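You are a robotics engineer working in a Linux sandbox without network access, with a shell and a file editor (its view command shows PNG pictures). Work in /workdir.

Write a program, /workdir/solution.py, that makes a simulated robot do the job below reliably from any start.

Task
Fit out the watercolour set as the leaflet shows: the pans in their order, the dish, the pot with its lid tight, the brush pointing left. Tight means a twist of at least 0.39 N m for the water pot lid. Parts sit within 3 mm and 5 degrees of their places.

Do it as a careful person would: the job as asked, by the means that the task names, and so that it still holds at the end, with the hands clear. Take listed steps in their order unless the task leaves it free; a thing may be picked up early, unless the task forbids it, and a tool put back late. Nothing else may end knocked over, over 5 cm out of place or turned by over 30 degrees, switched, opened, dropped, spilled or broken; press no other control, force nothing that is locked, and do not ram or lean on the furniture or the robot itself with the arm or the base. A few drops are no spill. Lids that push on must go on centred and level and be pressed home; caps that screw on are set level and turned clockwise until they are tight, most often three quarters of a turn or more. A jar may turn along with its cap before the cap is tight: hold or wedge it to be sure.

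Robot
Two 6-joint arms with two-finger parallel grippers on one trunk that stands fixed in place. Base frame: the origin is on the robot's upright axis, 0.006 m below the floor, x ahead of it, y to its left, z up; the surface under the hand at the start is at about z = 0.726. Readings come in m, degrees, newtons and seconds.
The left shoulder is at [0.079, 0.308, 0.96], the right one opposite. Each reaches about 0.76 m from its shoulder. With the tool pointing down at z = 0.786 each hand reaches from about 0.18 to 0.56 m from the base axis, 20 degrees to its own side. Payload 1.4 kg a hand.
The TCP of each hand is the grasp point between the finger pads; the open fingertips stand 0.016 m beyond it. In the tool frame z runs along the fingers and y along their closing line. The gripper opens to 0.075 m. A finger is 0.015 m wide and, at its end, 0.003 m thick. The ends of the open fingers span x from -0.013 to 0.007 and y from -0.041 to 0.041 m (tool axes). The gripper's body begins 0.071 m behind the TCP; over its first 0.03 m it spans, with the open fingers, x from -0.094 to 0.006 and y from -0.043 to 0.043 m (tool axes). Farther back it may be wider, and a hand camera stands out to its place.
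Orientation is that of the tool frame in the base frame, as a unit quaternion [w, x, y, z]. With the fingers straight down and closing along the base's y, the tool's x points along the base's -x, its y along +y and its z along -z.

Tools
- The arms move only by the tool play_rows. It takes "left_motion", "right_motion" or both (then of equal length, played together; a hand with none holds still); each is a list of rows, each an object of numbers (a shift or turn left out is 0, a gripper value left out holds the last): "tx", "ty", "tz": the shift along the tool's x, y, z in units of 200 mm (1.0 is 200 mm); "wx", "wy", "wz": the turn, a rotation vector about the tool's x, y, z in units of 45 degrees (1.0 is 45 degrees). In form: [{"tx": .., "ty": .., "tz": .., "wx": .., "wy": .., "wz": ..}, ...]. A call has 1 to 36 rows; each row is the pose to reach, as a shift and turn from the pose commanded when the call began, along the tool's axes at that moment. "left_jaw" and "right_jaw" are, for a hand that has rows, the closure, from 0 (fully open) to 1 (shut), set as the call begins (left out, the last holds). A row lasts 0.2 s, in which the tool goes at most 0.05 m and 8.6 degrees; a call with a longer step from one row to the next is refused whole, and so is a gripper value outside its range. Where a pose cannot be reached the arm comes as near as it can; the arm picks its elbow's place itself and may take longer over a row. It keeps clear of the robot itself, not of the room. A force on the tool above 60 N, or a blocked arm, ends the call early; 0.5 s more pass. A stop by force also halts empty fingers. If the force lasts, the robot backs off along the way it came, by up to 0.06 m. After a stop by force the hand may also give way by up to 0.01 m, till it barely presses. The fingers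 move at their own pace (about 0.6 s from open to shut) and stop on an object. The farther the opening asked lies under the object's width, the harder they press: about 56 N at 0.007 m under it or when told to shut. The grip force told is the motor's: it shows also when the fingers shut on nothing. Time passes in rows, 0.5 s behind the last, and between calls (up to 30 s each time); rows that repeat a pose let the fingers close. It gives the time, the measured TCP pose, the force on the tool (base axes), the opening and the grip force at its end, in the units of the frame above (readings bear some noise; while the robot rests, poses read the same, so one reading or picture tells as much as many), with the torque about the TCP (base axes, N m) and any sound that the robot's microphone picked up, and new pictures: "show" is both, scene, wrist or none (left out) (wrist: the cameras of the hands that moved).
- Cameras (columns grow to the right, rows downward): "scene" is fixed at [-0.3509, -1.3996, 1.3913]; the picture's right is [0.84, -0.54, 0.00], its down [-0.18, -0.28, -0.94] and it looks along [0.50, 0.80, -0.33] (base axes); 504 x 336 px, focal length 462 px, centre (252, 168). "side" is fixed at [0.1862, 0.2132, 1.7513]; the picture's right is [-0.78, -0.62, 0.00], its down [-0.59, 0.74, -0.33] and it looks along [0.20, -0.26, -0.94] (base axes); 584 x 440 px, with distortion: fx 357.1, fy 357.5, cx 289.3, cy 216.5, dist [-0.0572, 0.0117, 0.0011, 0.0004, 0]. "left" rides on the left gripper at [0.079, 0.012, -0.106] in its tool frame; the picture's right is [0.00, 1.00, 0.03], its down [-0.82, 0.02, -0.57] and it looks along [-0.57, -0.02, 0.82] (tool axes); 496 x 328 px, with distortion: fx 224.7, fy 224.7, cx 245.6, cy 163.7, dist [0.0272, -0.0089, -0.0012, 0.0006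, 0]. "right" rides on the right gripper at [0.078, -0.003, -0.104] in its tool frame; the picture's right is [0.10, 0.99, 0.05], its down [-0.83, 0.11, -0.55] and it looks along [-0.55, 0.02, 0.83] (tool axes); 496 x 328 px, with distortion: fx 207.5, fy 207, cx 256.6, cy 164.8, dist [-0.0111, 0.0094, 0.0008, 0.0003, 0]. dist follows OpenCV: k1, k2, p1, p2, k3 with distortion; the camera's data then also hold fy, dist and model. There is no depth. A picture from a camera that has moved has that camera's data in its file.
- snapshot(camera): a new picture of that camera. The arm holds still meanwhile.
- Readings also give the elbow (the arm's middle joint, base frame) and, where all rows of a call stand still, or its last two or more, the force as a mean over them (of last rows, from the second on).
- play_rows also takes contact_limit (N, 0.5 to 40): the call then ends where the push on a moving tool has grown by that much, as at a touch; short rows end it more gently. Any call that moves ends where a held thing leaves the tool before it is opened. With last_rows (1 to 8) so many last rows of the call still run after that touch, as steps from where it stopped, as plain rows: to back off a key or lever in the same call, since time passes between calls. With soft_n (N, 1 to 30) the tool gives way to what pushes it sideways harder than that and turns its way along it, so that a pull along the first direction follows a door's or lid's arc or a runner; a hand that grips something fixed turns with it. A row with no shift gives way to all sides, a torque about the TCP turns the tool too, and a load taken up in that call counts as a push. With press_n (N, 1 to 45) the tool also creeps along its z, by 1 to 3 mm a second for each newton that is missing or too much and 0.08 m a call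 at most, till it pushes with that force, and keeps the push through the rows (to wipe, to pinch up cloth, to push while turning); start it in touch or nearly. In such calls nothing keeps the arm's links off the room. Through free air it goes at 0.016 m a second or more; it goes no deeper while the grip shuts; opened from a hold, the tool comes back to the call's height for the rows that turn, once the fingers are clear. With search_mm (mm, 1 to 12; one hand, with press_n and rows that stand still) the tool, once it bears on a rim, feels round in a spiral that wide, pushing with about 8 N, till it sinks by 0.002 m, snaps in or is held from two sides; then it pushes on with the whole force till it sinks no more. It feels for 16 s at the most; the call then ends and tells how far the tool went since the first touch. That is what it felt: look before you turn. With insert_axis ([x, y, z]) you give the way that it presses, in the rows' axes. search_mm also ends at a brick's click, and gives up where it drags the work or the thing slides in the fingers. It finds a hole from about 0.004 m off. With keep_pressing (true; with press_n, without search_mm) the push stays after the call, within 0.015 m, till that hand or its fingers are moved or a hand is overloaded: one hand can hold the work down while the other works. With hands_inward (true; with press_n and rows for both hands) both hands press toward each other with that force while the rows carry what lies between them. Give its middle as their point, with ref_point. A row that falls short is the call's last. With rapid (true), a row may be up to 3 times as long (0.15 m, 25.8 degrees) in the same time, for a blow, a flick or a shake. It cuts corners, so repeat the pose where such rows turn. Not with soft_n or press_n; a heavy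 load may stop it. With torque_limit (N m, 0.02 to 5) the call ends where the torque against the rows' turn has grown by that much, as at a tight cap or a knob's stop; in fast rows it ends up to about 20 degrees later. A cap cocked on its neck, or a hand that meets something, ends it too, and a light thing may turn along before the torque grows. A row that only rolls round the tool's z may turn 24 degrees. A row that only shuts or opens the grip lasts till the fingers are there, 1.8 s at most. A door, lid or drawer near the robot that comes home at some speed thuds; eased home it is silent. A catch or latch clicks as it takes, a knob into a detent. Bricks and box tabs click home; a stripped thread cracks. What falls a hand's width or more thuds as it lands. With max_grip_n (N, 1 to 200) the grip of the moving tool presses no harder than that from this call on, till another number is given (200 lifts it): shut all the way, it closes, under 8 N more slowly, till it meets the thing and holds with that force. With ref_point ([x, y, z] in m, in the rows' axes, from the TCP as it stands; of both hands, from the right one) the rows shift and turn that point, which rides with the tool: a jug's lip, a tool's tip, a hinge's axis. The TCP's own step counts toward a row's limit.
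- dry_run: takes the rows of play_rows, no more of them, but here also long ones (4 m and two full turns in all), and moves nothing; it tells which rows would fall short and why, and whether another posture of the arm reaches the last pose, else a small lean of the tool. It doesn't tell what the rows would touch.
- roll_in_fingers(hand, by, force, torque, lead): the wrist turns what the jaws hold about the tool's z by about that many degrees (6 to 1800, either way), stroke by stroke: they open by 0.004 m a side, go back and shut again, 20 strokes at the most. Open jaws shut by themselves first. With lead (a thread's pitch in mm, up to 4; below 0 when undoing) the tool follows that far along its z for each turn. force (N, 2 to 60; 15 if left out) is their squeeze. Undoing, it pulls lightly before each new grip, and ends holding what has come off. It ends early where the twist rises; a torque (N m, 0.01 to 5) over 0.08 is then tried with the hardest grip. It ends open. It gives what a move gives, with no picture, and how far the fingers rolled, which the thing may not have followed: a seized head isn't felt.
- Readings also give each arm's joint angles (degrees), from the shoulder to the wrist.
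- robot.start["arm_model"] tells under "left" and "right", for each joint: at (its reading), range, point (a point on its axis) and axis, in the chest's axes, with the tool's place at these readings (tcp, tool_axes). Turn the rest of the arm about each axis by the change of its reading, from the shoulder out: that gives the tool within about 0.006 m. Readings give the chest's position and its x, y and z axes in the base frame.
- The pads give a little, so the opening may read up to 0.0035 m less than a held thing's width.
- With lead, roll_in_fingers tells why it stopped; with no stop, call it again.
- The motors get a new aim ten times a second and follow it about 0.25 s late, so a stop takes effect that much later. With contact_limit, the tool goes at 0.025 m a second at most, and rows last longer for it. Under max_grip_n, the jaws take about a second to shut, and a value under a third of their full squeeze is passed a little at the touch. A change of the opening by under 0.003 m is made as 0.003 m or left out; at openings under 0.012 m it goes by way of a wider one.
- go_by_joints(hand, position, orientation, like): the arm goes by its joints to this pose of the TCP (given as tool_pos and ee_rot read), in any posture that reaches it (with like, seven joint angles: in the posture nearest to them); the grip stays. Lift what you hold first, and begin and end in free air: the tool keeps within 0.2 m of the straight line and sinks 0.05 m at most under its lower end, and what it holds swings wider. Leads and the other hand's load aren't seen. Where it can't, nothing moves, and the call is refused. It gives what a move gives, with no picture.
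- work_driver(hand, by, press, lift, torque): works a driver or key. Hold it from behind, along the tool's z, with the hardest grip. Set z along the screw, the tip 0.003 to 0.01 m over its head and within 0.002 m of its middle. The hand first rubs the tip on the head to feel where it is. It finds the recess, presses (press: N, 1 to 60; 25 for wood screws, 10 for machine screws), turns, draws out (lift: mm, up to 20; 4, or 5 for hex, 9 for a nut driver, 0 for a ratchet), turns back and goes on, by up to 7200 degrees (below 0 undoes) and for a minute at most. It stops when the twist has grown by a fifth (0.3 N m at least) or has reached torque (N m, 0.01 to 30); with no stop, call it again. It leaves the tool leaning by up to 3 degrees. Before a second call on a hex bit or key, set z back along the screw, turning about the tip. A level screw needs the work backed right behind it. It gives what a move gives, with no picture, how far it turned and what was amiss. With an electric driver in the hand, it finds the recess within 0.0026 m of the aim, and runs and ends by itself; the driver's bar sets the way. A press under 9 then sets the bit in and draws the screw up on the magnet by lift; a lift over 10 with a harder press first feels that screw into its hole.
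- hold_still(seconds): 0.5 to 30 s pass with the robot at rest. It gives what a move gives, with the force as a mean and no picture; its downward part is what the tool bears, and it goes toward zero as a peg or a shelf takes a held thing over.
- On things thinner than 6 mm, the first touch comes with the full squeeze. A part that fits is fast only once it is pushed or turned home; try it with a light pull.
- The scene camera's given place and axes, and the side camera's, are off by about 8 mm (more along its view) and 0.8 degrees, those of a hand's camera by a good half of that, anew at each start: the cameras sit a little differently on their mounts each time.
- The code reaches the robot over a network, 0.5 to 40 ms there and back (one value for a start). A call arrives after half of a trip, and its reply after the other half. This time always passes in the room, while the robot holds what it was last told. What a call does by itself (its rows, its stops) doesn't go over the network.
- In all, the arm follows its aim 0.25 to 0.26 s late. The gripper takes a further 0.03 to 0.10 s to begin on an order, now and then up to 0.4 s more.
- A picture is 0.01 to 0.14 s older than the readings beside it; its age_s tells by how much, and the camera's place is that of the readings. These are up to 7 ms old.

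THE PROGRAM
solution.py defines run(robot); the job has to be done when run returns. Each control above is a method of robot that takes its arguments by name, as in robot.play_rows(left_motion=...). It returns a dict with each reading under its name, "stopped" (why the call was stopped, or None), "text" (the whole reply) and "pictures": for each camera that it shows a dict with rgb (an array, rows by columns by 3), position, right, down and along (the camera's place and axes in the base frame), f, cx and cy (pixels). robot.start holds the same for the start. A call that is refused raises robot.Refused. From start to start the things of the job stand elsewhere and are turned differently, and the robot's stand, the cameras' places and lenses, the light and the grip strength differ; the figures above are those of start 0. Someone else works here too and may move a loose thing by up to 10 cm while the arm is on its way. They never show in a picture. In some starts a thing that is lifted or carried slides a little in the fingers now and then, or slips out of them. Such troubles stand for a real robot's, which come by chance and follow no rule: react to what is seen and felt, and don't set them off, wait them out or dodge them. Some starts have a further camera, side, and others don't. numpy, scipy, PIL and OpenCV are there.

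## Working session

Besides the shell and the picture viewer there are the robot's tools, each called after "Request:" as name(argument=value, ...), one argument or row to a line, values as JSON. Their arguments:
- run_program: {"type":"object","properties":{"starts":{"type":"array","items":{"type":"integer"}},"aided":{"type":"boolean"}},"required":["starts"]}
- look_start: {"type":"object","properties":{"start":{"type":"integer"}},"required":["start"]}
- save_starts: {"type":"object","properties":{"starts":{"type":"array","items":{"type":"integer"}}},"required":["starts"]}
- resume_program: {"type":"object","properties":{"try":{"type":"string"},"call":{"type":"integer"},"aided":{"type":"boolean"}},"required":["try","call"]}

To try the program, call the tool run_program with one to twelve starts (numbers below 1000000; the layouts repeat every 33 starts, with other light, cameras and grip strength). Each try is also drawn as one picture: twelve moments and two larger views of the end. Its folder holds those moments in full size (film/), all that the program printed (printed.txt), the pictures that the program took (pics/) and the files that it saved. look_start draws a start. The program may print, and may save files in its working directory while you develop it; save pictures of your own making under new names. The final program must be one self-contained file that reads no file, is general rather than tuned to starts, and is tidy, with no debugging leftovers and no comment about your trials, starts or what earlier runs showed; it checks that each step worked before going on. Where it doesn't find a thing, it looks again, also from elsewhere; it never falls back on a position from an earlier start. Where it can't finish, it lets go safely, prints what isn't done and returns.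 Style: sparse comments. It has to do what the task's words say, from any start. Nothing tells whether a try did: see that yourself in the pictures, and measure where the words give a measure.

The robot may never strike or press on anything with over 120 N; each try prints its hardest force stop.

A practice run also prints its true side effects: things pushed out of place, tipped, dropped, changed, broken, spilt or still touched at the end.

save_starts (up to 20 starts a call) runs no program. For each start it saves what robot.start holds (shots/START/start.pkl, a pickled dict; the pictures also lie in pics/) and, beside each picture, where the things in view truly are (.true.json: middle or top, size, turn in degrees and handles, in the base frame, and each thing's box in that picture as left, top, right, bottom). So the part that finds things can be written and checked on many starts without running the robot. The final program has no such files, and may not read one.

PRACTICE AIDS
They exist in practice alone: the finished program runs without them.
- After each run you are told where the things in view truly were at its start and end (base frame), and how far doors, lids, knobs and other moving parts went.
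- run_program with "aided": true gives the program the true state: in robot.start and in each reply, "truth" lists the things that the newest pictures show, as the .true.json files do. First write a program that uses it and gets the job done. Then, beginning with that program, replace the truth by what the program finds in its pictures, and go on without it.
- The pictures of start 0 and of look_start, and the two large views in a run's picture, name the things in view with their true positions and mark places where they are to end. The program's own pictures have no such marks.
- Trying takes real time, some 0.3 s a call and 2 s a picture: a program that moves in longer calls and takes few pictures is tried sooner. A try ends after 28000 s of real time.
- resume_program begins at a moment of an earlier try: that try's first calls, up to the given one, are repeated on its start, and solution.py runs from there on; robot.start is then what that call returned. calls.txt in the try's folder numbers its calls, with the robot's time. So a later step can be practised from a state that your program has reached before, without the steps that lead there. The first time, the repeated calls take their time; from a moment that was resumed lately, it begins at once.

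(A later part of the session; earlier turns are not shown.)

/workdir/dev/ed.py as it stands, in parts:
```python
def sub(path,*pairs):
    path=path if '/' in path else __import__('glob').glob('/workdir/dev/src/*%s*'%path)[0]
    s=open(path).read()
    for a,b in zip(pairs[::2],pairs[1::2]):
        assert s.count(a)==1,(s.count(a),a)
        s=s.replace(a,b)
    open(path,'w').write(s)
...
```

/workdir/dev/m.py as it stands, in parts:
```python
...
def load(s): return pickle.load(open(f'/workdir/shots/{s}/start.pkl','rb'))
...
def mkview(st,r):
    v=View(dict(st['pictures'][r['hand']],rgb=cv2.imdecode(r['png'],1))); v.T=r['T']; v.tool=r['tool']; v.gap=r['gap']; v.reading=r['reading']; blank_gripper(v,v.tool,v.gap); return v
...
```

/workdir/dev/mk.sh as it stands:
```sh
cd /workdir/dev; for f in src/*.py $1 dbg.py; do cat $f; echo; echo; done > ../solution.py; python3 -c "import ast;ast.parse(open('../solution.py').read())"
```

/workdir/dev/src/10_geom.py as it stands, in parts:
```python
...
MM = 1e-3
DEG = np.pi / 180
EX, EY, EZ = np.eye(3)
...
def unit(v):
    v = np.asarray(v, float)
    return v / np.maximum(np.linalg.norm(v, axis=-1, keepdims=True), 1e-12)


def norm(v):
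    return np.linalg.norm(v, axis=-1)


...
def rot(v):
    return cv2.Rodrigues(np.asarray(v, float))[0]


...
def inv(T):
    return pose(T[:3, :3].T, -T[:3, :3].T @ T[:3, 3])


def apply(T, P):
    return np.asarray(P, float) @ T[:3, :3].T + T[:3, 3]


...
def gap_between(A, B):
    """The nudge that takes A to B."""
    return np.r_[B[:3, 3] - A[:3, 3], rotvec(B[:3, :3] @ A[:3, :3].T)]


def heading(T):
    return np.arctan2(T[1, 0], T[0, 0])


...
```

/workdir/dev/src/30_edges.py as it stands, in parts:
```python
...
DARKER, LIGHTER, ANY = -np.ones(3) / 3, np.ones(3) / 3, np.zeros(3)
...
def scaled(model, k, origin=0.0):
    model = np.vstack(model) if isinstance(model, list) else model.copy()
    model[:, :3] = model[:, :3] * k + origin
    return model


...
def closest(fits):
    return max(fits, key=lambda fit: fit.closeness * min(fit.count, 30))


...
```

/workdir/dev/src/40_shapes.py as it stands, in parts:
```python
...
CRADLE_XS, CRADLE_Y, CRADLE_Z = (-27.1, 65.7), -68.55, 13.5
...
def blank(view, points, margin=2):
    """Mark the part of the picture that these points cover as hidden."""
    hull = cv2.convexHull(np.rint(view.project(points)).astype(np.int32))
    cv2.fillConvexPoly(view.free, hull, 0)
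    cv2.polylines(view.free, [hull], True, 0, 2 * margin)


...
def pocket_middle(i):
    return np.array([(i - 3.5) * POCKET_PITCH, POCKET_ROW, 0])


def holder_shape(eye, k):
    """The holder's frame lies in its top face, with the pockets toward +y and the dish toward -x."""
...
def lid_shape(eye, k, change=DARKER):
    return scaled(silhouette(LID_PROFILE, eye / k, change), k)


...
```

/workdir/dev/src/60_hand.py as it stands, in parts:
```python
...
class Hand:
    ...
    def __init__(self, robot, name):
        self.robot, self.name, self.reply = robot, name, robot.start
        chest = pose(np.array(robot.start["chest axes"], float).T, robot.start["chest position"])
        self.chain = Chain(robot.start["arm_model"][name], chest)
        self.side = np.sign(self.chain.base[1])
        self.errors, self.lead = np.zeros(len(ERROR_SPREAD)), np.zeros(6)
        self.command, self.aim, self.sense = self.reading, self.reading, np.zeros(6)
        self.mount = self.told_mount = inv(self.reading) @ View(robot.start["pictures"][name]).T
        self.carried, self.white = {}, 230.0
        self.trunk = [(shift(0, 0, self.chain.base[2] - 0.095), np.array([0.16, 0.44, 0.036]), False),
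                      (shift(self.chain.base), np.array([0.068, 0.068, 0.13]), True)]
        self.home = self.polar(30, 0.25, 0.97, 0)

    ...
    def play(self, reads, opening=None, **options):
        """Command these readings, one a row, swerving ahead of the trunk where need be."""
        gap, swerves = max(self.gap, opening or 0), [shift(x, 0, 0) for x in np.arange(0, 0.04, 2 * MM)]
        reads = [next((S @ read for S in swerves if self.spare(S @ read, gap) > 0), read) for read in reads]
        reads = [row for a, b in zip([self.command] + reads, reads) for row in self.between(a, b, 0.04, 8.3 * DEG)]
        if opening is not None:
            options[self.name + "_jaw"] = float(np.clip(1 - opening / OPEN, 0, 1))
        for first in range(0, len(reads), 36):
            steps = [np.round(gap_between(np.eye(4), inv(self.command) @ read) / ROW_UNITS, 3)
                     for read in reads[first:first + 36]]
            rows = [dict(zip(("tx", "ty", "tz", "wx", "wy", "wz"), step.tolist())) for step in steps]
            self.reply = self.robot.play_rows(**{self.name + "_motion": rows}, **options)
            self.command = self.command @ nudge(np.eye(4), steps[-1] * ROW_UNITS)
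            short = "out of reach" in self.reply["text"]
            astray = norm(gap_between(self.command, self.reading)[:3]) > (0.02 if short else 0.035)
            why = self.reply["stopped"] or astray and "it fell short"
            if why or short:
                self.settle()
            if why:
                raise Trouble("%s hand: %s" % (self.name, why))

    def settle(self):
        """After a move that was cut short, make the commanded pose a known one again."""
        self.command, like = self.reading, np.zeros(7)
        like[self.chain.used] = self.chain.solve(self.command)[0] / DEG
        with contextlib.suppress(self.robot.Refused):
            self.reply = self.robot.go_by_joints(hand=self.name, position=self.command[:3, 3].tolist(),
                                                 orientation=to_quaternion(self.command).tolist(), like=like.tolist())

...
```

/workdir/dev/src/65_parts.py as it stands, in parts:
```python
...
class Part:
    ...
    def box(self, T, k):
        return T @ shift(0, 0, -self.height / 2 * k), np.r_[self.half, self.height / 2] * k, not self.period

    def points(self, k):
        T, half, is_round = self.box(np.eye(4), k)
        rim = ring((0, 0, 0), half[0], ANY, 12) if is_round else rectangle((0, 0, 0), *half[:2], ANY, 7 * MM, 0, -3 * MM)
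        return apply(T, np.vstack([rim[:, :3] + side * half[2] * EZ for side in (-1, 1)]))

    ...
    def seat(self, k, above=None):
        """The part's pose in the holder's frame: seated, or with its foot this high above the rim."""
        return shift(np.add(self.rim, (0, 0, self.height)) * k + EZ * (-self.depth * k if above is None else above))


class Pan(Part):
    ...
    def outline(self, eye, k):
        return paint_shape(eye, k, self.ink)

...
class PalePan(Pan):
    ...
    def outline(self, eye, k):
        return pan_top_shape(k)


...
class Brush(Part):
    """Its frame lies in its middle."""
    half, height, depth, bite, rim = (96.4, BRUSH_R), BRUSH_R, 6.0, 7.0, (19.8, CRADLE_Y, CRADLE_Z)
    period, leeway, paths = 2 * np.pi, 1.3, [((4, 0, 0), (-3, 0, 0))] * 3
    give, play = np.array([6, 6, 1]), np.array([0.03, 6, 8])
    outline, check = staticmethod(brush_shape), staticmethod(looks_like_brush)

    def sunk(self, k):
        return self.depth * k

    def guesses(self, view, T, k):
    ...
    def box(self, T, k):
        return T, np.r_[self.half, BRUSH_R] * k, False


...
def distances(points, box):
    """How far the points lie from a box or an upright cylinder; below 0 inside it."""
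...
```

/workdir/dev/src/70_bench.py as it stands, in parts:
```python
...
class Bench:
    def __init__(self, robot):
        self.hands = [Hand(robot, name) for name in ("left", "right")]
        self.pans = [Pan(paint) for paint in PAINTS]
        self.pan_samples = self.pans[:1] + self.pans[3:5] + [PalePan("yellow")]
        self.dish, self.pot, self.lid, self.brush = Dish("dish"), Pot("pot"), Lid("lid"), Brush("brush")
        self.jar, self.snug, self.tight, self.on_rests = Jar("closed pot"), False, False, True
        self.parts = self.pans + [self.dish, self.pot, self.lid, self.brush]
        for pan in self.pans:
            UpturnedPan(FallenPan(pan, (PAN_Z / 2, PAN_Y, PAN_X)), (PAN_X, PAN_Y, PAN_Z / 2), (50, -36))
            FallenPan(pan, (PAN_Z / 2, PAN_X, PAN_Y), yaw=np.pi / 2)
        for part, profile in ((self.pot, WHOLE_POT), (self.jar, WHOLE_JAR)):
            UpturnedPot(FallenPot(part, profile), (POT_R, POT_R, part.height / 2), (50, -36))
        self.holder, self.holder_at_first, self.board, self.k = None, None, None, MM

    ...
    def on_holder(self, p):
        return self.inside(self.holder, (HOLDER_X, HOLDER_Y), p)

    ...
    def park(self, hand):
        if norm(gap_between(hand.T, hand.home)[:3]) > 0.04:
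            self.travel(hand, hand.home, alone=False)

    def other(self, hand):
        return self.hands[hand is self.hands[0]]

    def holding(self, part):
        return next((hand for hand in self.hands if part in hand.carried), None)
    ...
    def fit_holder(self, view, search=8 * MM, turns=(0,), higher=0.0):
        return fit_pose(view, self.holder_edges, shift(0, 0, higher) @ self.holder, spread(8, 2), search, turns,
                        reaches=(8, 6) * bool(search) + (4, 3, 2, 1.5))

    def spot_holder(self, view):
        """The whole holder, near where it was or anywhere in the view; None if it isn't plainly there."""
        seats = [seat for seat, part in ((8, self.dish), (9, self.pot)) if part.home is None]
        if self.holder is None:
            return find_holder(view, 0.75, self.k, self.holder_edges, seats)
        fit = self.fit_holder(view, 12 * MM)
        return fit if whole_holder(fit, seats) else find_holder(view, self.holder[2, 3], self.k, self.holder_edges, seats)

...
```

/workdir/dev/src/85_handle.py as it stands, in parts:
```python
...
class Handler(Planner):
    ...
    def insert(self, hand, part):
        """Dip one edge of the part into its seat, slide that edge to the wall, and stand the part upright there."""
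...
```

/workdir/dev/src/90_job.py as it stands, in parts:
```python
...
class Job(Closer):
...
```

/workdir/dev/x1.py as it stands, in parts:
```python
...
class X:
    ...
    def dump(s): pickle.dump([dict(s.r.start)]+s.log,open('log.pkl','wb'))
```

```bash
cd /workdir/dev; cat src/30_edges.py | sed -n 60,164p; grep -n "def whole_holder" -A14 src/50_detect.py; grep -n "def find_holder" -A32 src/50_detect.py; grep -n "def closest" -A5 src/*.py
```

```text
def find_edges(view, model, T, reach):
    """For each sample the likeliest edge along its normal, with that edge's strength and its step in brightness."""
    uv, normal, seen = drawn(view, model, T)
    steps = np.arange(-np.ceil(2 * reach) - 2, np.ceil(2 * reach) + 3) / 2
    grid = uv[:, None] + steps[:, None] * normal[:, None]
    side = normal[:, None, ::-1] * [1, -1]
    colour = sum(view.sample(grid + k * side) for k in (-1, 0, 1)) / 3
    change, steps = colour[:, 2:] - colour[:, :-2], steps[1:-1]
    response = np.where(model[:, 9:12].any(1)[:, None], np.einsum("nkc,nc->nk", change, model[:, 9:12]),
                        norm(change) / 1.7)
    response /= colour.mean((1, 2))[:, None] + 30
    left, mid, right = response[:, :-2], response[:, 1:-1], response[:, 2:]
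    peaks = np.where((mid >= left) & (mid > right), np.maximum(mid, 0), 0)
    k = np.argmax(peaks * np.exp(-0.5 * (steps[1:-1] / (0.7 * reach)) ** 2), 1)
    i = np.arange(len(k))
    bend = np.minimum(left[i, k] - 2 * mid[i, k] + right[i, k], -1e-6)
    offset = steps[1:-1][k] + np.clip(0.25 * (left[i, k] - right[i, k]) / bend, -0.5, 0.5)
    target = uv + offset[:, None] * normal
    outer, inner = [view.sample(target + d * normal).mean(1) + 5 for d in (-1.5, 1.5)]
    return target, normal, peaks[i, k] * seen, (inner - outer) / (inner + outer), seen


def sweep(view, model, T, moves):
    """How well the model matches the picture when shifted by each of the moves."""
    uv, normal, seen = drawn(view, model, T)
    near = (np.abs(uv - view.c) < [view.w * 0.62, view.h * 0.62]).all(1)
    near &= np.cumsum(near) % max(1, near.sum() // 130) == 0
    if near.sum() < 5:
        return np.zeros(len(moves))
    model, normal = model[near], normal[near]
    scores = []
    for some in np.array_split(moves, len(moves) // 1000 + 1):
        uv = view.project(apply(T, model[:, :3])[None] + some[:, None])
        change = sum(view.sample(uv, view.slopes()[k]) * normal[:, k, None].astype(np.float32) for k in (0, 1))
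        response = np.where(model[:, 9:12].any(1), np.einsum("mnc,nc->mn", change, model[:, 9:12]), norm(change) / 2.5)
        scores.append((np.tanh(response / 0.06) * view.sees(uv)).mean(1))
    return np.concatenate(scores)


class Fit:
    """support is the share of the samples that lie on edges; least is that share in the worst direction."""

    def __init__(self, T, support=0.0, least=0.0, count=0, closeness=0.0, data=None):
        self.T, self.support, self.least, self.count, self.closeness, self.data = T, support, least, count, closeness, data


def likely_starts(view, shape, T, search, turns, plane):
    """The few shifts within the plane, and turns, of T at which the shape matches best."""
    model = shape(apply(inv(T), view.T[:3, 3]))
    seen = drawn(view, model, T)[2]
    middle = apply(T, model[seen, :3].mean(0)) if seen.any() else T[:3, 3]
    step = max(1.5 * norm(middle - view.T[:3, 3]) / view.f[0], search / 16)
    span = np.arange(-np.ceil(search / step), np.ceil(search / step) + 1) * step
    moves = np.array([(x, y) for x in span for y in span if np.hypot(x, y) <= search + step / 2]) @ plane[:3, :2].T
    starts = [shift(middle) @ turn(EZ * a) @ shift(-middle) @ T for a in turns]
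    scores = np.array([sweep(view, shape(apply(inv(start), view.T[:3, 3])), start, moves) for start in starts])
    score = scores.max(0) - 0.02 * (norm(moves) / search) ** 2
    least = score.max() - 0.35 * abs(score.max())
    for _ in range(3):
        if score.max() >= least:
            i = score.argmax()
            yield shift(moves[i]) @ starts[scores[:, i].argmax()]
            score[norm(moves - moves[i]) < 3.1 * step] = -np.inf


def pull_onto_edges(view, shape, T, prior, sigma, reaches):
    axes = block_diag(prior[:3, :3], prior[:3, :3], 1, 1)
    weight_prior, usual = axes / np.r_[sigma, 0.1, 1.5] ** 2 @ axes.T, np.array([BLEED, 0])
    bias = usual
    for reach in reaches:
        model = shape(apply(inv(T), view.T[:3, 3]))
        target, normal, strength, contrast, seen = find_edges(view, model, T, reach)
        good = strength > 0.012
        if good.sum() < 8:
            return Fit(T)
        expected = normal[seen].T @ normal[seen] + 0.1 * np.eye(2)
        P, normal, target = model[good, :3], normal[good], target[good]
        trust, biased = np.minimum(strength[good] / 0.07, 1.0), np.column_stack([contrast, model[:, 13]])[good]
        for _ in range(4):
            W = apply(T, P)
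            now = view.project(W)
            error = np.sum((target - now) * normal, 1) + biased @ bias
            J = np.column_stack([np.sum((view.project(W + 1e-5 * e) - now) * normal, 1) for e in np.eye(3)]) / 1e-5
            J = np.hstack([J, np.cross(W - T[:3, 3], J), -biased])
            w = trust / (1 + (error / (0.35 * reach)) ** 2) / 0.6 ** 2
            d = np.linalg.solve(J.T @ (J * w[:, None]) + weight_prior,
                                J.T @ (w * error) - weight_prior @ np.r_[gap_between(prior, T), bias - usual])
            T, bias = nudge(T, d), bias + d[6:]
        error = error - J @ d
    agree = (np.abs(error) < 0.9) & (trust > 0.3)
    closeness = np.exp(-2 * error[agree] ** 2).sum() / seen.sum()
    least = np.linalg.eigvals(np.linalg.solve(expected, normal[agree].T @ normal[agree])).real.min()
    return Fit(T, agree.sum() / seen.sum(), least, int(agree.sum()), closeness, (model[good], target, error, trust))


def closest(fits):
    return max(fits, key=lambda fit: fit.closeness * min(fit.count, 30))


def fit_pose(view, shape, T, sigma, search=0.0, turns=(0,), reaches=(3, 2, 1.5), plane=np.eye(4)):
    """Fit shape(eye), an edge model, to the picture; sigma tells how far its pose may lie from T, in T's axes."""
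    starts = likely_starts(view, shape, T, search, turns, plane) if search else [T]
    return closest(pull_onto_edges(view, shape, start, T, sigma, reaches) for start in starts)
24:def whole_holder(fit, seats=(8, 9)):
25-    """The empty round seats have to agree, or the fit could be a pocket off."""
26-    if fit.support < 0.68 or fit.count < 150:
27-        return False
28-    model, _, error, trust = fit.data
29-    return all(np.sum((model[:, 12] == seat) & (np.abs(error) < 0.9) & (trust > 0.3)) >= 12 for seat in seats)
30-
31-
32-def find_slabs(evidence, z, half, least=0.22):
33-    """Poses of a rectangle that covers the evidence, one for each direction, the best first."""
34-    cell = TABLE_X[1] - TABLE_X[0]
35-    n = int(norm(half) / cell) + 6
36-    X, Y = np.meshgrid(*[np.arange(-n, n + 1) * cell] * 2)
37-    found = []
38-    for a in np.arange(-90, 90, 4) * DEG:
47:def find_holder(view, z, k, shape, seats):
48-    image, valid = view.plan(shift(0, 0, z), TABLE_X, TABLE_Y)
49-    if valid.sum() < 500:
50-        return None
51-    red, light = redness(image), image.mean(2)
52-    pale = np.median(red[valid & (light >= np.percentile(light[valid], 92))])
53-    brown = np.clip((red - np.clip(pale, -0.05, 0.12) - 0.11) / 0.08, -1, 1) * valid
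54-    fits = (refine_holder(view, T, k, shape) for T in find_slabs(brown, z, np.array([HOLDER_X, HOLDER_Y]) * k)[:3])
55-    return next((fit for fit in fits if whole_holder(fit, seats)), None)
56-
57-
58-def find_board(views, z, k):
59-    """It is warmer and lighter than the table around it."""
60-    votes, count = 0, 0
61-    for view in views:
62-        image, valid = view.plan(shift(0, 0, z), TABLE_X, TABLE_Y)
63-        warm = (redness(image) + 0.4 * np.log(image[..., 0] + 8)) * valid
64-        around = cv2.blur(warm, (15, 15)) / (cv2.blur(valid * 1.0, (15, 15)) + 1e-6)
65-        votes, count = votes + valid * np.tanh((warm - around) / 0.1), count + valid
66-    return next(iter(find_slabs(votes / (count + 1), z, np.array([BOARD_X, BOARD_Y]) * k, 0.1)), None)
67-
68-
69-def board_rays(view, board, k):
70-    """A few lines of sight (camera axes) that graze the board's edges, each with its edge sample."""
71-    fit = fit_pose(view, lambda eye: board_shape(eye, k), board, np.r_[[6 * MM] * 3, [0.6 * DEG] * 3],
72-                   reaches=(12, 8, 5, 3, 2))
73-    if fit.count < 15:
74-        return []
75-    model, target, error, trust = fit.data
76-    out = []
77-    for inward in (EX, -EX, EY, -EY):
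78-        good = np.flatnonzero((model[:, 6:9] @ inward > 0.5) & (np.abs(error) < 0.6) & (trust > 0.6))
79-        for i in good[[1, -2]] if len(good) > 9 else ():
src/30_edges.py:157:def closest(fits):
src/30_edges.py-158-    return max(fits, key=lambda fit: fit.closeness * min(fit.count, 30))
src/30_edges.py-159-
src/30_edges.py-160-
src/30_edges.py-161-def fit_pose(view, shape, T, sigma, search=0.0, turns=(0,), reaches=(3, 2, 1.5), plane=np.eye(4)):
src/30_edges.py-162-    """Fit shape(eye), an edge model, to the picture; sigma tells how far its pose may lie from T, in T's axes."""
```

```bash
cd /workdir/dev; cat > /tmp/t20.py <<'E'
import sys,os; sys.path.insert(0,'/workdir/dev')
from m import *
for f in sorted(glob.glob('/tmp/sv/brush_02[89]*.pkl')):
    st,i0,L,k,txt=pickle.load(open(f,'rb'))
    for r in L[::-1]:
        T={t['name']:t for t in r['reply'].get('truth',[])}
        if 'red paint brush' in T and 'walnut paint holder' in T:
            b,h=T['red paint brush'],T['walnut paint holder']
            print(f[14:-4],'k %.4f'%(k*1000),b['size'],h['size'],'%.1f %.1f'%(b['size'][0]/k,h['size'][0]/k), np.round(rot(-EZ*h['yaw']*DEG)@(np.array(b['centre'])-h['centre'])/k,1), round((b['yaw']-h['yaw']+180)%360-180,1)); break
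print(b,h)
E
python3 /tmp/t20.py | cut -c1-420
```

```text
028_start0 k 0.9628 [0.185, 0.011, 0.011] [0.259, 0.163, 0.033] 192.2 269.0 [ 17.8 -68.5  16.6] 0.0
028_start1 k 0.9793 [0.189, 0.011, 0.011] [0.264, 0.166, 0.034] 193.0 269.6 [ 19.  -69.1  13.3] 0.0
028_start10 k 1.0287 [0.198, 0.011, 0.011] [0.277, 0.174, 0.036] 192.5 269.3 [ 17.  -68.4  17.5] 0.0
028_start13 k 1.0241 [0.197, 0.011, 0.011] [0.275, 0.173, 0.035] 192.4 268.5 [ 18.4 -68.   17.6] 0.0
028_start15 k 1.0246 [0.197, 0.011, 0.011] [0.275, 0.173, 0.035] 192.3 268.4 [ 18.7 -68.8  16.6] 0.0
028_start16 k 0.9599 [0.185, 0.011, 0.011] [0.259, 0.163, 0.033] 192.7 269.8 [ 16.4 -68.   17.7] 0.0
028_start4 k 1.0098 [0.193, 0.011, 0.011] [0.271, 0.17, 0.035] 191.1 268.4 [ 19.4 -68.9  17.8] 0.0
028_start5 k 0.9728 [0.187, 0.011, 0.011] [0.262, 0.165, 0.034] 192.2 269.3 [ 18.5 -68.6  17.5] 1.0
028_start8 k 1.0390 [0.2, 0.012, 0.012] [0.28, 0.176, 0.036] 192.5 269.5 [ 18.8 -68.7  17.3] 0.0
028_start9 k 1.0000 [0.192, 0.011, 0.011] [0.269, 0.169, 0.035] 192.0 269.0 [ 18.4 -68.8  17. ] 0.0
029_start16 k 0.9606 [0.185, 0.011, 0.011] [0.259, 0.163, 0.033] 192.6 269.6 [ 18.9 -68.3  17.7] 0.0
029_start33 k 0.9625 [0.185, 0.011, 0.011] [0.259, 0.163, 0.033] 192.2 269.1 [ 17.3 -67.6  16.6] 0.0
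029_start35 k 0.9960 [0.192, 0.011, 0.011] [0.269, 0.169, 0.035] 192.8 270.1 [ 30.9  -7.8 135.5] -36.0
029_start36 k 0.9767 [0.187, 0.011, 0.011] [0.262, 0.165, 0.034] 191.5 268.2 [ 18.6 -68.3  17.4] 0.0
029_start38 k 0.9746 [0.187, 0.011, 0.011] [0.262, 0.165, 0.034] 191.9 268.8 [ 19.3 -68.   17.4] 0.0
029_start39 k 1.0333 [0.199, 0.012, 0.012] [0.279, 0.175, 0.036] 192.6 270.0 [ 18.6 -69.5  17.4] 0.0
029_start40 k 1.0240 [0.198, 0.011, 0.011] [0.277, 0.174, 0.036] 193.4 270.5 [ 18.2 -68.5  18.6] 0.0
029_start44 k 0.9973 [0.192, 0.011, 0.011] [0.269, 0.169, 0.035] 192.5 269.7 [ 18.3 -68.7  17. ] 0.0
029_start45 k 0.9870 [0.19, 0.011, 0.011] [0.266, 0.167, 0.034] 192.5 269.5 [ 17.9 -67.9  17.2] 0.0
029_start71 k 0.9744 [0.187, 0.011, 0.011] [0.262, 0.165, 0.034] 191.9 268.9 [ 19.5 -68.6  17.4] 0.0
029_start8 k 1.0366 [0.2, 0.012, 0.012] [0.28, 0.176, 0.036] 192.9 270.1 [ 20.5 -69.1  17.4] 0.0
029_start9 k 0.9983 [0.192, 0.011, 0.011] [0.269, 0.169, 0.035] 192.3 269.5 [ 18.8 -67.6  17. ] 0.0
{'name': 'red paint brush', 'centre': [0.582, -0.077, 0.771], 'size': [0.192, 0.011, 0.011], 'yaw': 72.0, 'tilt': 0, 'foot_top_z': [0.766, 0.777]} {'name': 'walnut paint holder', 'centre': [0.512, -0.074, 0.754], 'size': [0.269, 0.169, 0.035], 'yaw': 72.0, 'tilt': 0, 'foot_top_z': [0.737, 0.772]}
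```

```bash
cd /workdir/dev; cat src/88_lid.py; grep -n "self.other(" src/*.py | cut -c1-160; cat ed.py | head -30
```

```text
# ---------------------------------------------------------------- screwing the lid on

RUN_DOWN = 560 * DEG
TWIST, LEAST_TWIST = 0.9, 0.6  # N m as read, which includes the wrist's friction
STROKE = 50 * DEG
STAND_BY = 0.07


class Closer(Handler):
    def spin(self, hand, T, angle):
        """Turn the hand about the z axis of frame T."""
        start, n = hand.true(hand.command), int(np.ceil(abs(angle) / (7 * DEG) + 1e-6))
        axis = shift(start[:3, 3] - hand.T[:3, 3]) @ T
        rows = [hand.chain.nearest(hand.read(axis @ turn(EZ * angle * (i + 1) / n) @ inv(axis) @ start)) for i in range(n)]
        hand.play(rows + rows[-1:])

    def best_stroke(self):
        """Hand, grip, first tool pose and angle of a long clockwise stroke on the lid, from whose end it can be lifted."""
        boxes, best, step = self.boxes(self.jar), (np.inf,), 15 * DEG
        for hand, grip in itertools.product(self.hands, self.jar.grips(self.k)):
            tools = [self.jar.T @ turn(-EZ * step * i) @ grip.T for i in range(24)] * 2
            cost = [self.effort(hand, tool, grip.opening, boxes, 0.5) for tool in tools[:24]] * 2
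            for first, n in itertools.product(range(24), range(2, 11)):
                total = max(cost[first:first + n + 1]) + 10 / n + (np.pi - slope(grip.T)) / (15 * DEG)
                if total < best[0]:
                    total += self.effort(hand, shift(0, 0, 0.025) @ tools[first + n], grip.opening, boxes, 0) / 2
                    best = min(best, (total, hand, grip, tools[first], n * step), key=lambda b: b[0])
        if best[0] == np.inf:
            raise Trouble("no way to turn the lid")
        note('stroke', best[0], best[1].name, 180 - slope(best[2].T) / DEG, best[4] / DEG)
        return best[1:]

    def screw_down(self):
        """Run the lid down on the seated pot, which turns along once the lid is snug, and lift both by the lid."""
        jar = self.jar
        hand, grip, tool, stroke = self.best_stroke()
        hold = inv(jar.T) @ tool
        self.travel(hand, hand.raised(tool, 0.04), OPEN)
        self.watch(hand, jar, 18 * MM, 1.0)
        for i in range(min(int(np.ceil(RUN_DOWN / stroke)), 6)):
            if i:
                hand.carried.clear()
                hand.set_jaw(grip.opening + 6 * MM)
                self.spin(hand, jar.T, stroke)
                self.watch(hand, jar, 8 * MM)
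            self.close_on(hand, jar, hold, grip, not i)
            hand.step(-EZ * 3.5 * MM, MM)
            self.spin(hand, hand.T @ hand.carried[jar], -stroke)
            st('stroke', hand)
        hand.step(EZ * 0.02, 2 * MM)
        hand.step(EZ * 0.018, 4 * MM)
        self.snug = True
        self.look_down(hand, jar)

    def clasp(self, T, back=0.0):
        """The helping hand at the foot of the closed pot. It comes along T's x and from below, clear of the other hand."""
        return T @ pose(rot(-EY * 113 * DEG) @ DOWN, -44 * self.k * EZ) @ shift(0, 0, -7 * MM - back)

    def meeting(self, hand):
        """A low pose for the closed pot at which both hands have room, and the pose of the hand that holds it there."""
        helper, grip, boxes = self.other(hand), inv(hand.carried[self.jar]), self.boxes(self.jar)
        best = (np.inf,)
        for z, x, y in itertools.product(np.arange(0.18, 0.3, 0.02), np.arange(0.28, 0.53, 0.05), np.arange(0.25, -0.2, -0.05)):
            p = np.array([x, y * hand.side, self.table + z])
            cost, T = 12 * z, pose(rot(EZ * helper.bearing(p)) @ rot(EY * 25 * DEG), p)
            for back in (STAND_BY, STAND_BY / 2, 0):
                low = shift(0, 0, -0.012) @ self.clasp(T, back)
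                cost += self.effort(helper, low, OPEN, boxes, 0) if cost < best[0] else 0
            for away in np.array([0, -20, 20, -40, 40, -60, 60, -80, 80]) * DEG:
                total, middle = cost + away ** 2, T @ turn(EZ * (away - heading(grip)))
                for a in (-STROKE / 2, STROKE / 2):
                    total += self.effort(hand, middle @ turn(EZ * a) @ grip, hand.gap, boxes, 0) if total < best[0] else 0
                best = min(best, (total, T, middle @ grip), key=lambda b: b[0])
        if best[0] == np.inf:
            raise Trouble("no room for both hands at the pot")
        note('meeting', best[0], best[1][:3, 3] * 1000, heading(inv(best[1]) @ best[2]) / DEG)
        return best[1:]

    def clasp_pot(self, helper, T):
        """Guide the helping hand round the pot by its own camera."""
        foot = shift(0, 0, -JAR_Z * self.k) @ turn(EX * np.pi)

        def seen(search):
            view = helper.look()
            fit = fit_pose(view, lambda eye: foot_shape(eye, self.k), T @ foot, spread(10, np.array([1.5, 1.5, 0.03])),
                           search, reaches=(5, 4, 3, 2, 1.5), plane=view.T)
            note('foot', fit.support, fit.count, gap_between(T @ foot, fit.T) / U)
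            if fit.support < 0.5:
                raise Trouble("the helping hand doesn't see the pot")
            return fit.T @ inv(foot)

        T = seen(0.03)
        for back, close in ((0.03, 3), (0, 1.8)):
            for _ in range(4):
                helper.move(self.clasp(T, back))
                T = seen(8 * MM)
                note('clasp', gap_between(helper.T, self.clasp(T, back)) / U)
                if within(gap_between(helper.T, self.clasp(T, back)), close, 2.5, 2):
                    break

    def twist(self, hand, helper):
        """One stroke, in small steps, with the pot held fast. Tells whether the lid came tight."""
        helper.set_jaw(0, 5, max_grip_n=200)
        st('clasped %.1f' % (helper.gap * 1000), hand)
        if abs(helper.gap - 2 * POT_R * self.k + 1.5 * MM) > 3.5 * MM:
            raise Trouble("the helping hand missed the pot")
        turned, twists = 0, [0]
        while turned < STROKE:
            step = (5 if twists[-1] < 0.3 else 2.5) * DEG
            self.spin(hand, hand.T @ hand.carried[self.jar], -step)
            st('twist', hand)
            turned += step
            twists.append(np.dot(hand.reply[hand.name + "_ft_torque"], (hand.reading @ hand.carried[self.jar])[:3, 2]))
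            # Weak pads slip on a tight lid before the full twist is reached.
            if twists[-1] > TWIST or np.sum(np.array(twists) > LEAST_TWIST) > 12:
                return True
        return False

    def tighten(self, hand):
        """One hand holds the pot from the side while the other turns the lid."""
        helper = self.other(hand)
        T, tool = self.meeting(hand)
        self.travel(hand, tool)
        self.travel(helper, self.clasp(T, STAND_BY), OPEN, alone=False)
        stand_by = helper.T
        try:
            self.clasp_pot(helper, T)
            for back in [STROKE / 2] + [STROKE] * 14:
                self.spin(hand, hand.T @ hand.carried[self.jar], back)
                self.tight = self.twist(hand, helper)
                if self.tight:
                    break
                helper.set_jaw(helper.gap + 0.016, 4)
        finally:
            helper.set_jaw(OPEN, 5)
            helper.step(gap_between(helper.T, stand_by)[:3])
            self.park(helper)
        self.watch(hand, self.jar, 8 * MM)
src/70_bench.py:69:            self.park(self.other(hand))
src/88_lid.py:61:        helper, grip, boxes = self.other(hand), inv(hand.carried[self.jar]), self.boxes(self.jar)
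src/88_lid.py:121:        helper = self.other(hand)
src/90_job.py:9:        for (distance, roll), hand in itertools.product(((0.26, 0), (0.33, -40), (0.33, 40)), (near, self.other(near))):
def sub(path,*pairs):
    path=path if '/' in path else __import__('glob').glob('/workdir/dev/src/*%s*'%path)[0]
    s=open(path).read()
    for a,b in zip(pairs[::2],pairs[1::2]):
        assert s.count(a)==1,(s.count(a),a)
        s=s.replace(a,b)
    open(path,'w').write(s)
def cut(path,a,b,new):
    import glob
    p=glob.glob('/workdir/dev/src/*%s*'%path)[0]; s=open(p).read(); assert s.count(a)==1,a; i=s.index(a); j=s.index(b,i+1) if b else len(s)
    open(p,'w').write(s[:i]+new+s[j:])
```

```bash
cd /workdir/dev; cat rs.py | head -60; cat /tmp/t18.py | head -50; cat dbg.py | head -90
```

```text
from m import *
import m, os
def state(run,a,b_):
    """job with holder/board + views a..b of a run"""
    f='/tmp/sv/rs_%s_%d_%d.pkl'%(run,a,b_)
    if not os.path.exists(f):
        st,L=recs(run); x=next((x for x in L[a::-1] if 'follow' in x),None) or next(x for x in L[a:] if 'follow' in x); pickle.dump((st,L[a:b_+1],x['k'],x['follow'][0]),open(f,'wb'))
    st,L,k,fo=pickle.load(open(f,'rb'))
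    class R: start=st
    b=Job(R); b.k,b.board,b.holder=k,fo['board'],fo['holder']; V=[]
    for r in L:
        v=mkview(st,r); v.hand=b.hands[r['hand']=='right']; v.found={}; v.hand.white=v.white; v.hand.play=lambda *a:0; v.r=r; V.append(v)
    return b,V,{t['name']:t for r in L for t in r['reply'].get('truth',[])}
def trace(b,v,part,c,z=None):
    k=b.k; f0=m.fit_pose
    def fp(*a,**kw):
        f=f0(*a,**kw)
        if norm(f.T[:2,3]-c[:2])<0.03: print('  fit',round(f.support,2),round(f.least,2),f.count,'of',len(part.outline(EZ,k)),len(part.outline(apply(inv(f.T),v.T[:3,3]),k)),'check',part.check(v,f.T,k),'dz',round((f.T[2,3]-b.level(part,f.T[:3,3]))*1000))
        return f
    m.fit_pose=fp; o=sightings(v,part,z or b.table+6*MM,k,lambda *a:True); m.fit_pose=f0; return o
import sys; sys.path.insert(0,'/workdir/dev')
from rs import *
def full(run,a,z):
    b,V,T=state(run,a,z); b.parts[9:11]=[b.jar]
    for j,p in enumerate(b.pans): p.rim=pocket_middle(j)
    for p in b.parts[:-1]: p.home=p.seat(b.k)
    b.set_holder(b.holder); return b,V
def ok(b,v,T,t):
    model=b.holder_edges(apply(inv(T),v.T[:3,3])); uv,n,seen=drawn(v,model,T)
    tg,_,s,c,_=find_edges(v,model,T,1.5); e=np.sum((tg-uv)*n,1)+BLEED*c; g=(abs(e)<0.9)&(s>0.021)
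    return label(zoom(v.rgb,(200,135),(200,135),1.6,[(uv[seen&g],(0,255,0)),(uv[seen&~g],(255,0,0))]),t)
if __name__=='__main__':
  o=[]
  b,V=full('029_start35',250,310)
  for i in (261,280,283,289):
    v=V[i-250]; b.holder=v.r['follow'][0]['holder']; blank(v,apply(v.r['follow'][0]['T'],b.brush.points(b.k))); T=V[i-249].r['follow'][0]['holder'] if i!=261 else b.fit_holder(v).T; o.append(ok(b,v,T,i)); print([(t['centre'],t['tilt']) for t in v.r['reply'].get('truth',[]) if 'holder' in t['name']])
  b,V=full('029_start8',470,502)
  for i in (501,502):
    v=V[i-470]; b.holder=V[29].r['follow'][0]['holder']; f=b.fit_holder(v,12*MM); o.append(ok(b,v,f.T,i)); print(f.support,f.count,gap_between(b.holder,f.T)/U,[(round(x[1],2),(gap_between(b.holder,x[3])/U).round()) for x in v.r['fits']][:1])
  save('a',grid(o,3))


# ---- development only
import pickle as _pickle, time as _time, traceback as _tb
np.set_printoptions(precision=2, suppress=True, linewidth=200)
_LOG, _TXT = [], []
U = np.array([MM] * 3 + [DEG] * 3)
def note(*a):
    _TXT.append('#%d ' % (len(_LOG) - 1) + ' '.join(' '.join(('%.3g' % x if isinstance(x, float) else str(x)).split()) for x in a))
_look = Hand.look
def _look2(self):
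    v = _look(self)
    v.rec = dict(png=cv2.imencode('.png', v.rgb)[1], hand=self.name, reading=v.reading, gap=v.gap, T=v.T, tool=v.tool, fits=[],
                 reply={k: x for k, x in self.reply.items() if k not in ('pictures', 'text')}, cmd=self.command)
    _LOG.append(v.rec)
    return v
Hand.look = _look2
_fit = fit_pose
def fit_pose(view, shape, T, *a, **k):
    f = _fit(view, shape, T, *a, **k)
    if hasattr(view, 'rec'):
        uv, _, seen = drawn(view, shape(apply(inv(f.T), view.T[:3, 3])), f.T)
        view.rec['fits'].append((uv[seen].astype(np.float32), f.support, f.T, T))
    return f
_follow = Handler.follow
def _follow2(self, view, part, *a, **k):
    f = dict(name=part.name, prior=part.T, holder=self.holder, board=self.board, args=(a, k), T=part.T)
    view.rec.setdefault('follow', []).append(f); view.rec['k'] = self.k
    out = _follow(self, view, part, *a, **k); f['T'] = part.T
    return out
Handler.follow = _follow2
class _Spy:
    def __init__(s, r): s._r = r; s.n = 0; s.truth = []
    def __getattr__(s, n):
        a = getattr(s._r, n)
        if n in ('start', 'Refused'): return a
        def call(**k):
            r = a(**k); s.n += 1
            if r.get('truth'): s.truth = r['truth']
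            extra = [l for l in r['text'].split('\n') if not l.startswith(('left_', 'right_', 'time', 'chest', 'taken', 'left joints', 'right joints', 'truth', 'stops so far', 'stopped in'))]
            if r['stopped'] or extra: note('CALL', s.n, n, r['stopped'], ' | '.join(extra)[:400])
            return r
        return call
_run = run
def run(robot):
    t = _time.time()
    try: _run(_Spy(robot))
    except Exception: note(_tb.format_exc()); print(_tb.format_exc()[-600:])
    note('real time', _time.time() - t, 'cpu', _time.process_time())
    _pickle.dump([dict(robot.start)] + _LOG, open('log.pkl', 'wb'))
    open('notes.txt', 'w').write('\n'.join(_TXT) + '\n')
def st(tag, hand):
    hand.look()
    T = {t['name']: t for t in getattr(hand.robot, 'truth', [])}; r = hand.reply; o = 'left' if hand.name == 'right' else 'right'
    g = lambda n: (T[n]['centre'], T[n]['yaw'], T[n]['tilt']) if n in T else (0, 0, 0)
    p, l = g('water pot'), g('water pot lid')
    note('ST', tag, 'Mz', float(np.dot(r[hand.name + '_ft_torque'], (hand.reading @ list(hand.carried.values())[0])[:3, 2])), 'F', r[hand.name + '_contact_force'], r[o + '_contact_force'], r[o + '_ft_torque'][2], 'lag', gap_between(hand.command, hand.reading)[5] / DEG, 'pot', p[1:], 'rel', (l[1] - p[1]) % 360, 'call', hand.robot.n)
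```

```bash
cd /workdir/dev; cp -r src /tmp/src_bak8; python3 - <<'E'
from ed import *
sub('60_','''            if why or short:
                self.settle()
''','''            # A stop makes the robot forget what the idle hand was told, too.
            for hand in [self.partner] * bool(self.reply["stopped"]) + [self] * bool(why or short):
                hand.settle(self.reply)
''','''    def settle(self):
        """After a move that was cut short, make the commanded pose a known one again."""
        self.command, like''','''    def settle(self, reply):
        """After a move that was cut short, make the commanded pose a known one again."""
        self.reply = reply
        self.command, like''','''self.carried, self.white = {}, 230.0''','''self.carried, self.white, self.partner = {}, 230.0, None''')
sub('70_','''for name in ("left", "right")]
''','''for name in ("left", "right")]
        self.hands[1].partner, self.hands[0].partner = self.hands
''','self.park(self.other(hand))','self.park(hand.partner)','''    def other(self, hand):
        return self.hands[hand is self.hands[0]]

''','','''        seats = [seat for seat, part in ((8, self.dish), (9, self.pot)) if part.home is None]
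''','''        seats = [seat for seat in (8, 9) if self.parts[seat].T is None or self.on_holder(self.parts[seat].T[:3, 3]) < 0]
''')
sub('88_','self.other(hand), inv','hand.partner, inv','helper = self.other(hand)','helper = hand.partner')
sub('90_','self.other(near)','near.partner')
sub('65_','(19.8, CRADLE_Y','(20.6, CRADLE_Y')
E
grep -n "def lid_shape" -A34 src/40_shapes.py; grep -n "def refine_holder" -A16 src/50_detect.py; grep -n "19.8" *.py | cut -c1-80
```

```text
140:def lid_shape(eye, k, change=DARKER):
141-    return scaled(silhouette(LID_PROFILE, eye / k, change), k)
142-
143-
144-def glossy_lid_shape(eye, k):
145-    """Glare can make the lid's top lighter than the holder, and lighter than the lid's own wall."""
146-    top = ring((0, 0, -0.2), LID_R - 0.2, LIGHTER, 36, 1)
147-    return np.vstack([lid_shape(eye, k, ANY), scaled(top[facing(top, eye / k) > 0.2], k)])
148-
149-
150-def pot_shape(eye, k):
151-    """The glaze mirrors the ground near the foot, so only the lip and the sides are of use."""
152-    body, mouth = silhouette(POT_PROFILE, eye / k, TEALER, 1, 84), ring((0, 0, 0), 14.88, DARKER, 48)
153-    wall = facing(mouth, eye / k)
154-    return scaled([mouth, ring((0, 0, -0.1), 17.87, TEALER, 48, 1)[wall < -0.25],
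155-                   ring((0, 0, 0), 17.55, LIGHTER, 48, 1)[wall > 0.3], glossy(body[np.abs(body[:, 2] + 28) < 11])], k)
156-
157-
158-def jar_shape(eye, k, lid=lid_shape):
159-    down = (JAR_Z - POT_Z) * EZ
160-    body = silhouette(POT_PROFILE, eye / k + down, TEALER, 1, 84)
161-    return np.vstack([lid(eye, k), scaled(glossy(body[np.abs(body[:, 2] + 32) < 8]), k, -down * k)])
162-
163-
164-def foot_shape(eye, k):
165-    """The pot seen from below, in a frame that lies in its bottom and points down."""
166-    body = silhouette(FOOT_PROFILE, eye / k, (-0.7, -0.1, -0.2), 0, 96)
167-    return scaled(body[body[:, 2] > -29], k)
168-
169-
170-def brush_shape(eye, k):
171-    """The brush's x runs from the hair to the end of the handle. What is seen at a low angle gets few samples."""
172-    toward, red = unit(eye * [0, 1, 1]), (0.5, -0.9, -0.1)
173-    across, off = np.cross(EX, toward), norm(eye[1:]) / k
174-    first, last, *marks = np.arctan2(np.array([-92, 94, -65.5, -34.4, 96.2]) - eye[0] / k, off)
10:def refine_holder(view, T, k, shape):
11-    """Pull the outline onto the picture from far off, then try the inner edges both ways round."""
12-    def outline(eye):
13-        model = holder_shape(eye, k)
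14-        model = model[(model[:, 12] == 21) | (model[:, 12] == 20) & ~model[:, 9:12].any(1)]
15-        model[:, 9:12] = (0.55, -1.0, 0.0)
16-        return model
17-
18-    loose = spread(30, 5)
19-    T = fit_pose(view, outline, T, loose / 4, reaches=(14, 10, 7, 5)).T
20-    fits = [fit_pose(view, shape, T @ turn(EZ * a), loose, 8 * MM, reaches=(4, 3, 3, 2, 1.5)) for a in (0, np.pi)]
21-    return max(fits, key=lambda fit: fit.support)
22-
23-
24-def whole_holder(fit, seats=(8, 9)):
25-    """The empty round seats have to agree, or the fit could be a pocket off."""
26-    if fit.support < 0.68 or fit.count < 150:
```

```bash
cd /workdir/dev; sh mk.sh exp10.py; cat > /tmp/t21.py <<'E'
import sys,os; sys.path.insert(0,'/workdir/dev')
from m import *
import m
def edges_v(self,eye,lid,low,dishlow):
    seated = [part for part in self.parts if part.home is not None]
    models = [holder_shape(eye, self.k)]
    for i, part in enumerate(seated):
        at = part.seat(self.k)[:3, 3]
        if (part in self.pans and unit(eye - at)[2] > low) or (part is self.dish and unit(eye-at)[2]>dishlow):
            top = part.outline(eye - at, self.k)
            models.append(scaled(top[top[:, 2] > -2 * MM][::2 if part is self.dish else 3], 1, at))
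            models[-1][:, 12] = 30 + i
        if part is self.jar and lid:
            top = lid_shape(eye-at,self.k,DARKER if lid==1 else ANY)
            models.append(scaled(top,1,at)); models[-1][:,12]=30+i
    model = np.vstack(models)
    apart = norm(np.diff(unit(model[:, :3] - eye), axis=0, prepend=0))
    model = model[np.diff(np.floor(np.cumsum(np.minimum(apart / 0.012, 1))), prepend=0) > 0]
    sight = model[:, None, :3] + unit(eye - model[:, None, :3]) * np.arange(0, 0.08, 4 * MM)[:, None]
    shown = np.ones(len(model), bool)
    for i, part in enumerate(seated):
        shown &= (distances(sight, part.box(part.home, self.k)).min(1) > 1.8 * MM) | (model[:, 12] == 30 + i)
    return model[shown]
def fh(self,view,margin):
    better=lambda a,b: b if b.closeness*min(b.count,30)>(a.closeness+margin)*min(a.count,30) else a
    fit = closest(self.fit_holder(view, reach) for reach in (0, 8 * MM)) if margin<0.05 else better(self.fit_holder(view,0),self.fit_holder(view,8*MM))
    if fit.support < 0.8:
        fit = better(fit, self.fit_holder(view, 18 * MM, np.arange(-6, 7, 2) * DEG))
    if fit.support < 0.74:
        fit = better(fit,closest([self.fit_holder(view, 16 * MM, higher=z * MM) for z in (-12, -8, -4, 4, 8, 12)]))
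    return fit
VAR={'A':(0,.33,.33,0),'B':(1,.33,.33,0),'C':(2,.33,.33,0),'D':(0,.33,.33,.06),'E':(1,.33,.33,.06),'F':(1,.45,.33,.06),'G':(2,.33,.33,.06)}
def load(f):
    st,i0,L,k,txt=pickle.load(open(f,'rb'))
    class R: start=st
    b=Job(R); b.k=k; b.parts[9:11]=[b.jar]
    for j,p in enumerate(b.pans): p.rim=pocket_middle(j)
    for p in b.parts[:-1]: p.home=p.seat(k)
    ids=sorted({int(i) for i in re.findall(r'#(\d+) holder ',txt) if i0<int(i)<i0+len(L)-1}); V=[]
    for i in ids:
        r=L[i-i0]; T={t['name']:t for t in r['reply'].get('truth',[])}
        if 'follow' not in r or 'red paint brush' not in T or 'walnut paint holder' not in T: continue
        v=mkview(st,r); v.hand=b.hands[r['hand']=='right']; v.r=r; v.i=i; fo=r['follow'][0]
        blank(v,apply(fo['T'],b.brush.points(k))); t=T['walnut paint holder']; tb=T['red paint brush']
        v.truth=np.r_[(rot(-EZ*t['yaw']*DEG)@(np.array(tb['centre'])-t['centre']))*1000-[0,0,3.75*k*1000],(tb['yaw']-t['yaw']+90)%180-90]
        V.append(v)
    return b,V
if __name__=='__main__':
  out={}
  for f in sorted(glob.glob('/tmp/sv/brush_02*.pkl'))[int(sys.argv[1])::2]:
    b,V=load(f)
    for name in sys.argv[2]:
        lid,low,dl,mg=VAR[name]; b.holder_edges=lambda eye: edges_v(b,eye,lid,low,dl); o=[]
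        if V: b.holder=V[0].r['follow'][0]['holder']
        for v in V:
            fit=fh(b,v,mg); d=gap_between(b.holder,fit.T)/U; b.holder=fit.T
            rel=inv(fit.T)@v.r['follow'][0]['T']
            o.append(np.r_[np.r_[rel[:3,3]*1000,heading(rel)/DEG]-v.truth,fit.support,norm(d[:3]),norm(d[3:]),v.i,v.r['hand']=='left'])
        out[f[14:-4],name]=np.array(o)
  pickle.dump(out,open('/tmp/t21_%s.pkl'%sys.argv[1],'wb'))
E
cat > /tmp/t22.py <<'E'
import pickle,sys,numpy as np
np.set_printoptions(precision=2,suppress=True,linewidth=200)
D={}
for i in '01': D.update(pickle.load(open('/tmp/t21_%s.pkl'%i,'rb')))
for n in sorted({k[1] for k in D}):
  for left in (0,1):
    A=np.vstack([v for k,v in D.items() if k[1]==n and len(v)]); A=A[A[:,8]==left]
    print(n,left,len(A),'med',np.median(A[:,:4],0),'sd',A[:,:4].std(0),'sup %.2f %.2f'%(A[:,4].mean(),A[:,4].min()),'jump %.1f'%A[:,5].mean())
for r in sys.argv[1:]: print(D[tuple(r.split(':'))][:,:8])
E
export OMP_NUM_THREADS=1 OPENBLAS_NUM_THREADS=1; (time python3 /tmp/t21.py 0 ABCDEFG) 2>&1 | tail -5 & python3 /tmp/t21.py 1 ABCDEFG 2>&1 | tail -5; wait; python3 /tmp/t22.py
```

```text
Still running in the background as job /tmp/bash_jobs.1000/60cd73c6f9aa (pid 14491).
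```

```bash
ps aux | grep t21 | head -5; ls -la /tmp/t21_*; free -m
```

```text
agent    14850  0.0  0.0   4320  2648 ?        S    20:10   0:00 grep t21
-rw-r--r-- 1 agent agent 58570 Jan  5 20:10 /tmp/t21_1.pkl
               total        used        free      shared  buff/cache   available
Mem:            3983         560        2989          13         729        3423
Swap:              0           0           0
```

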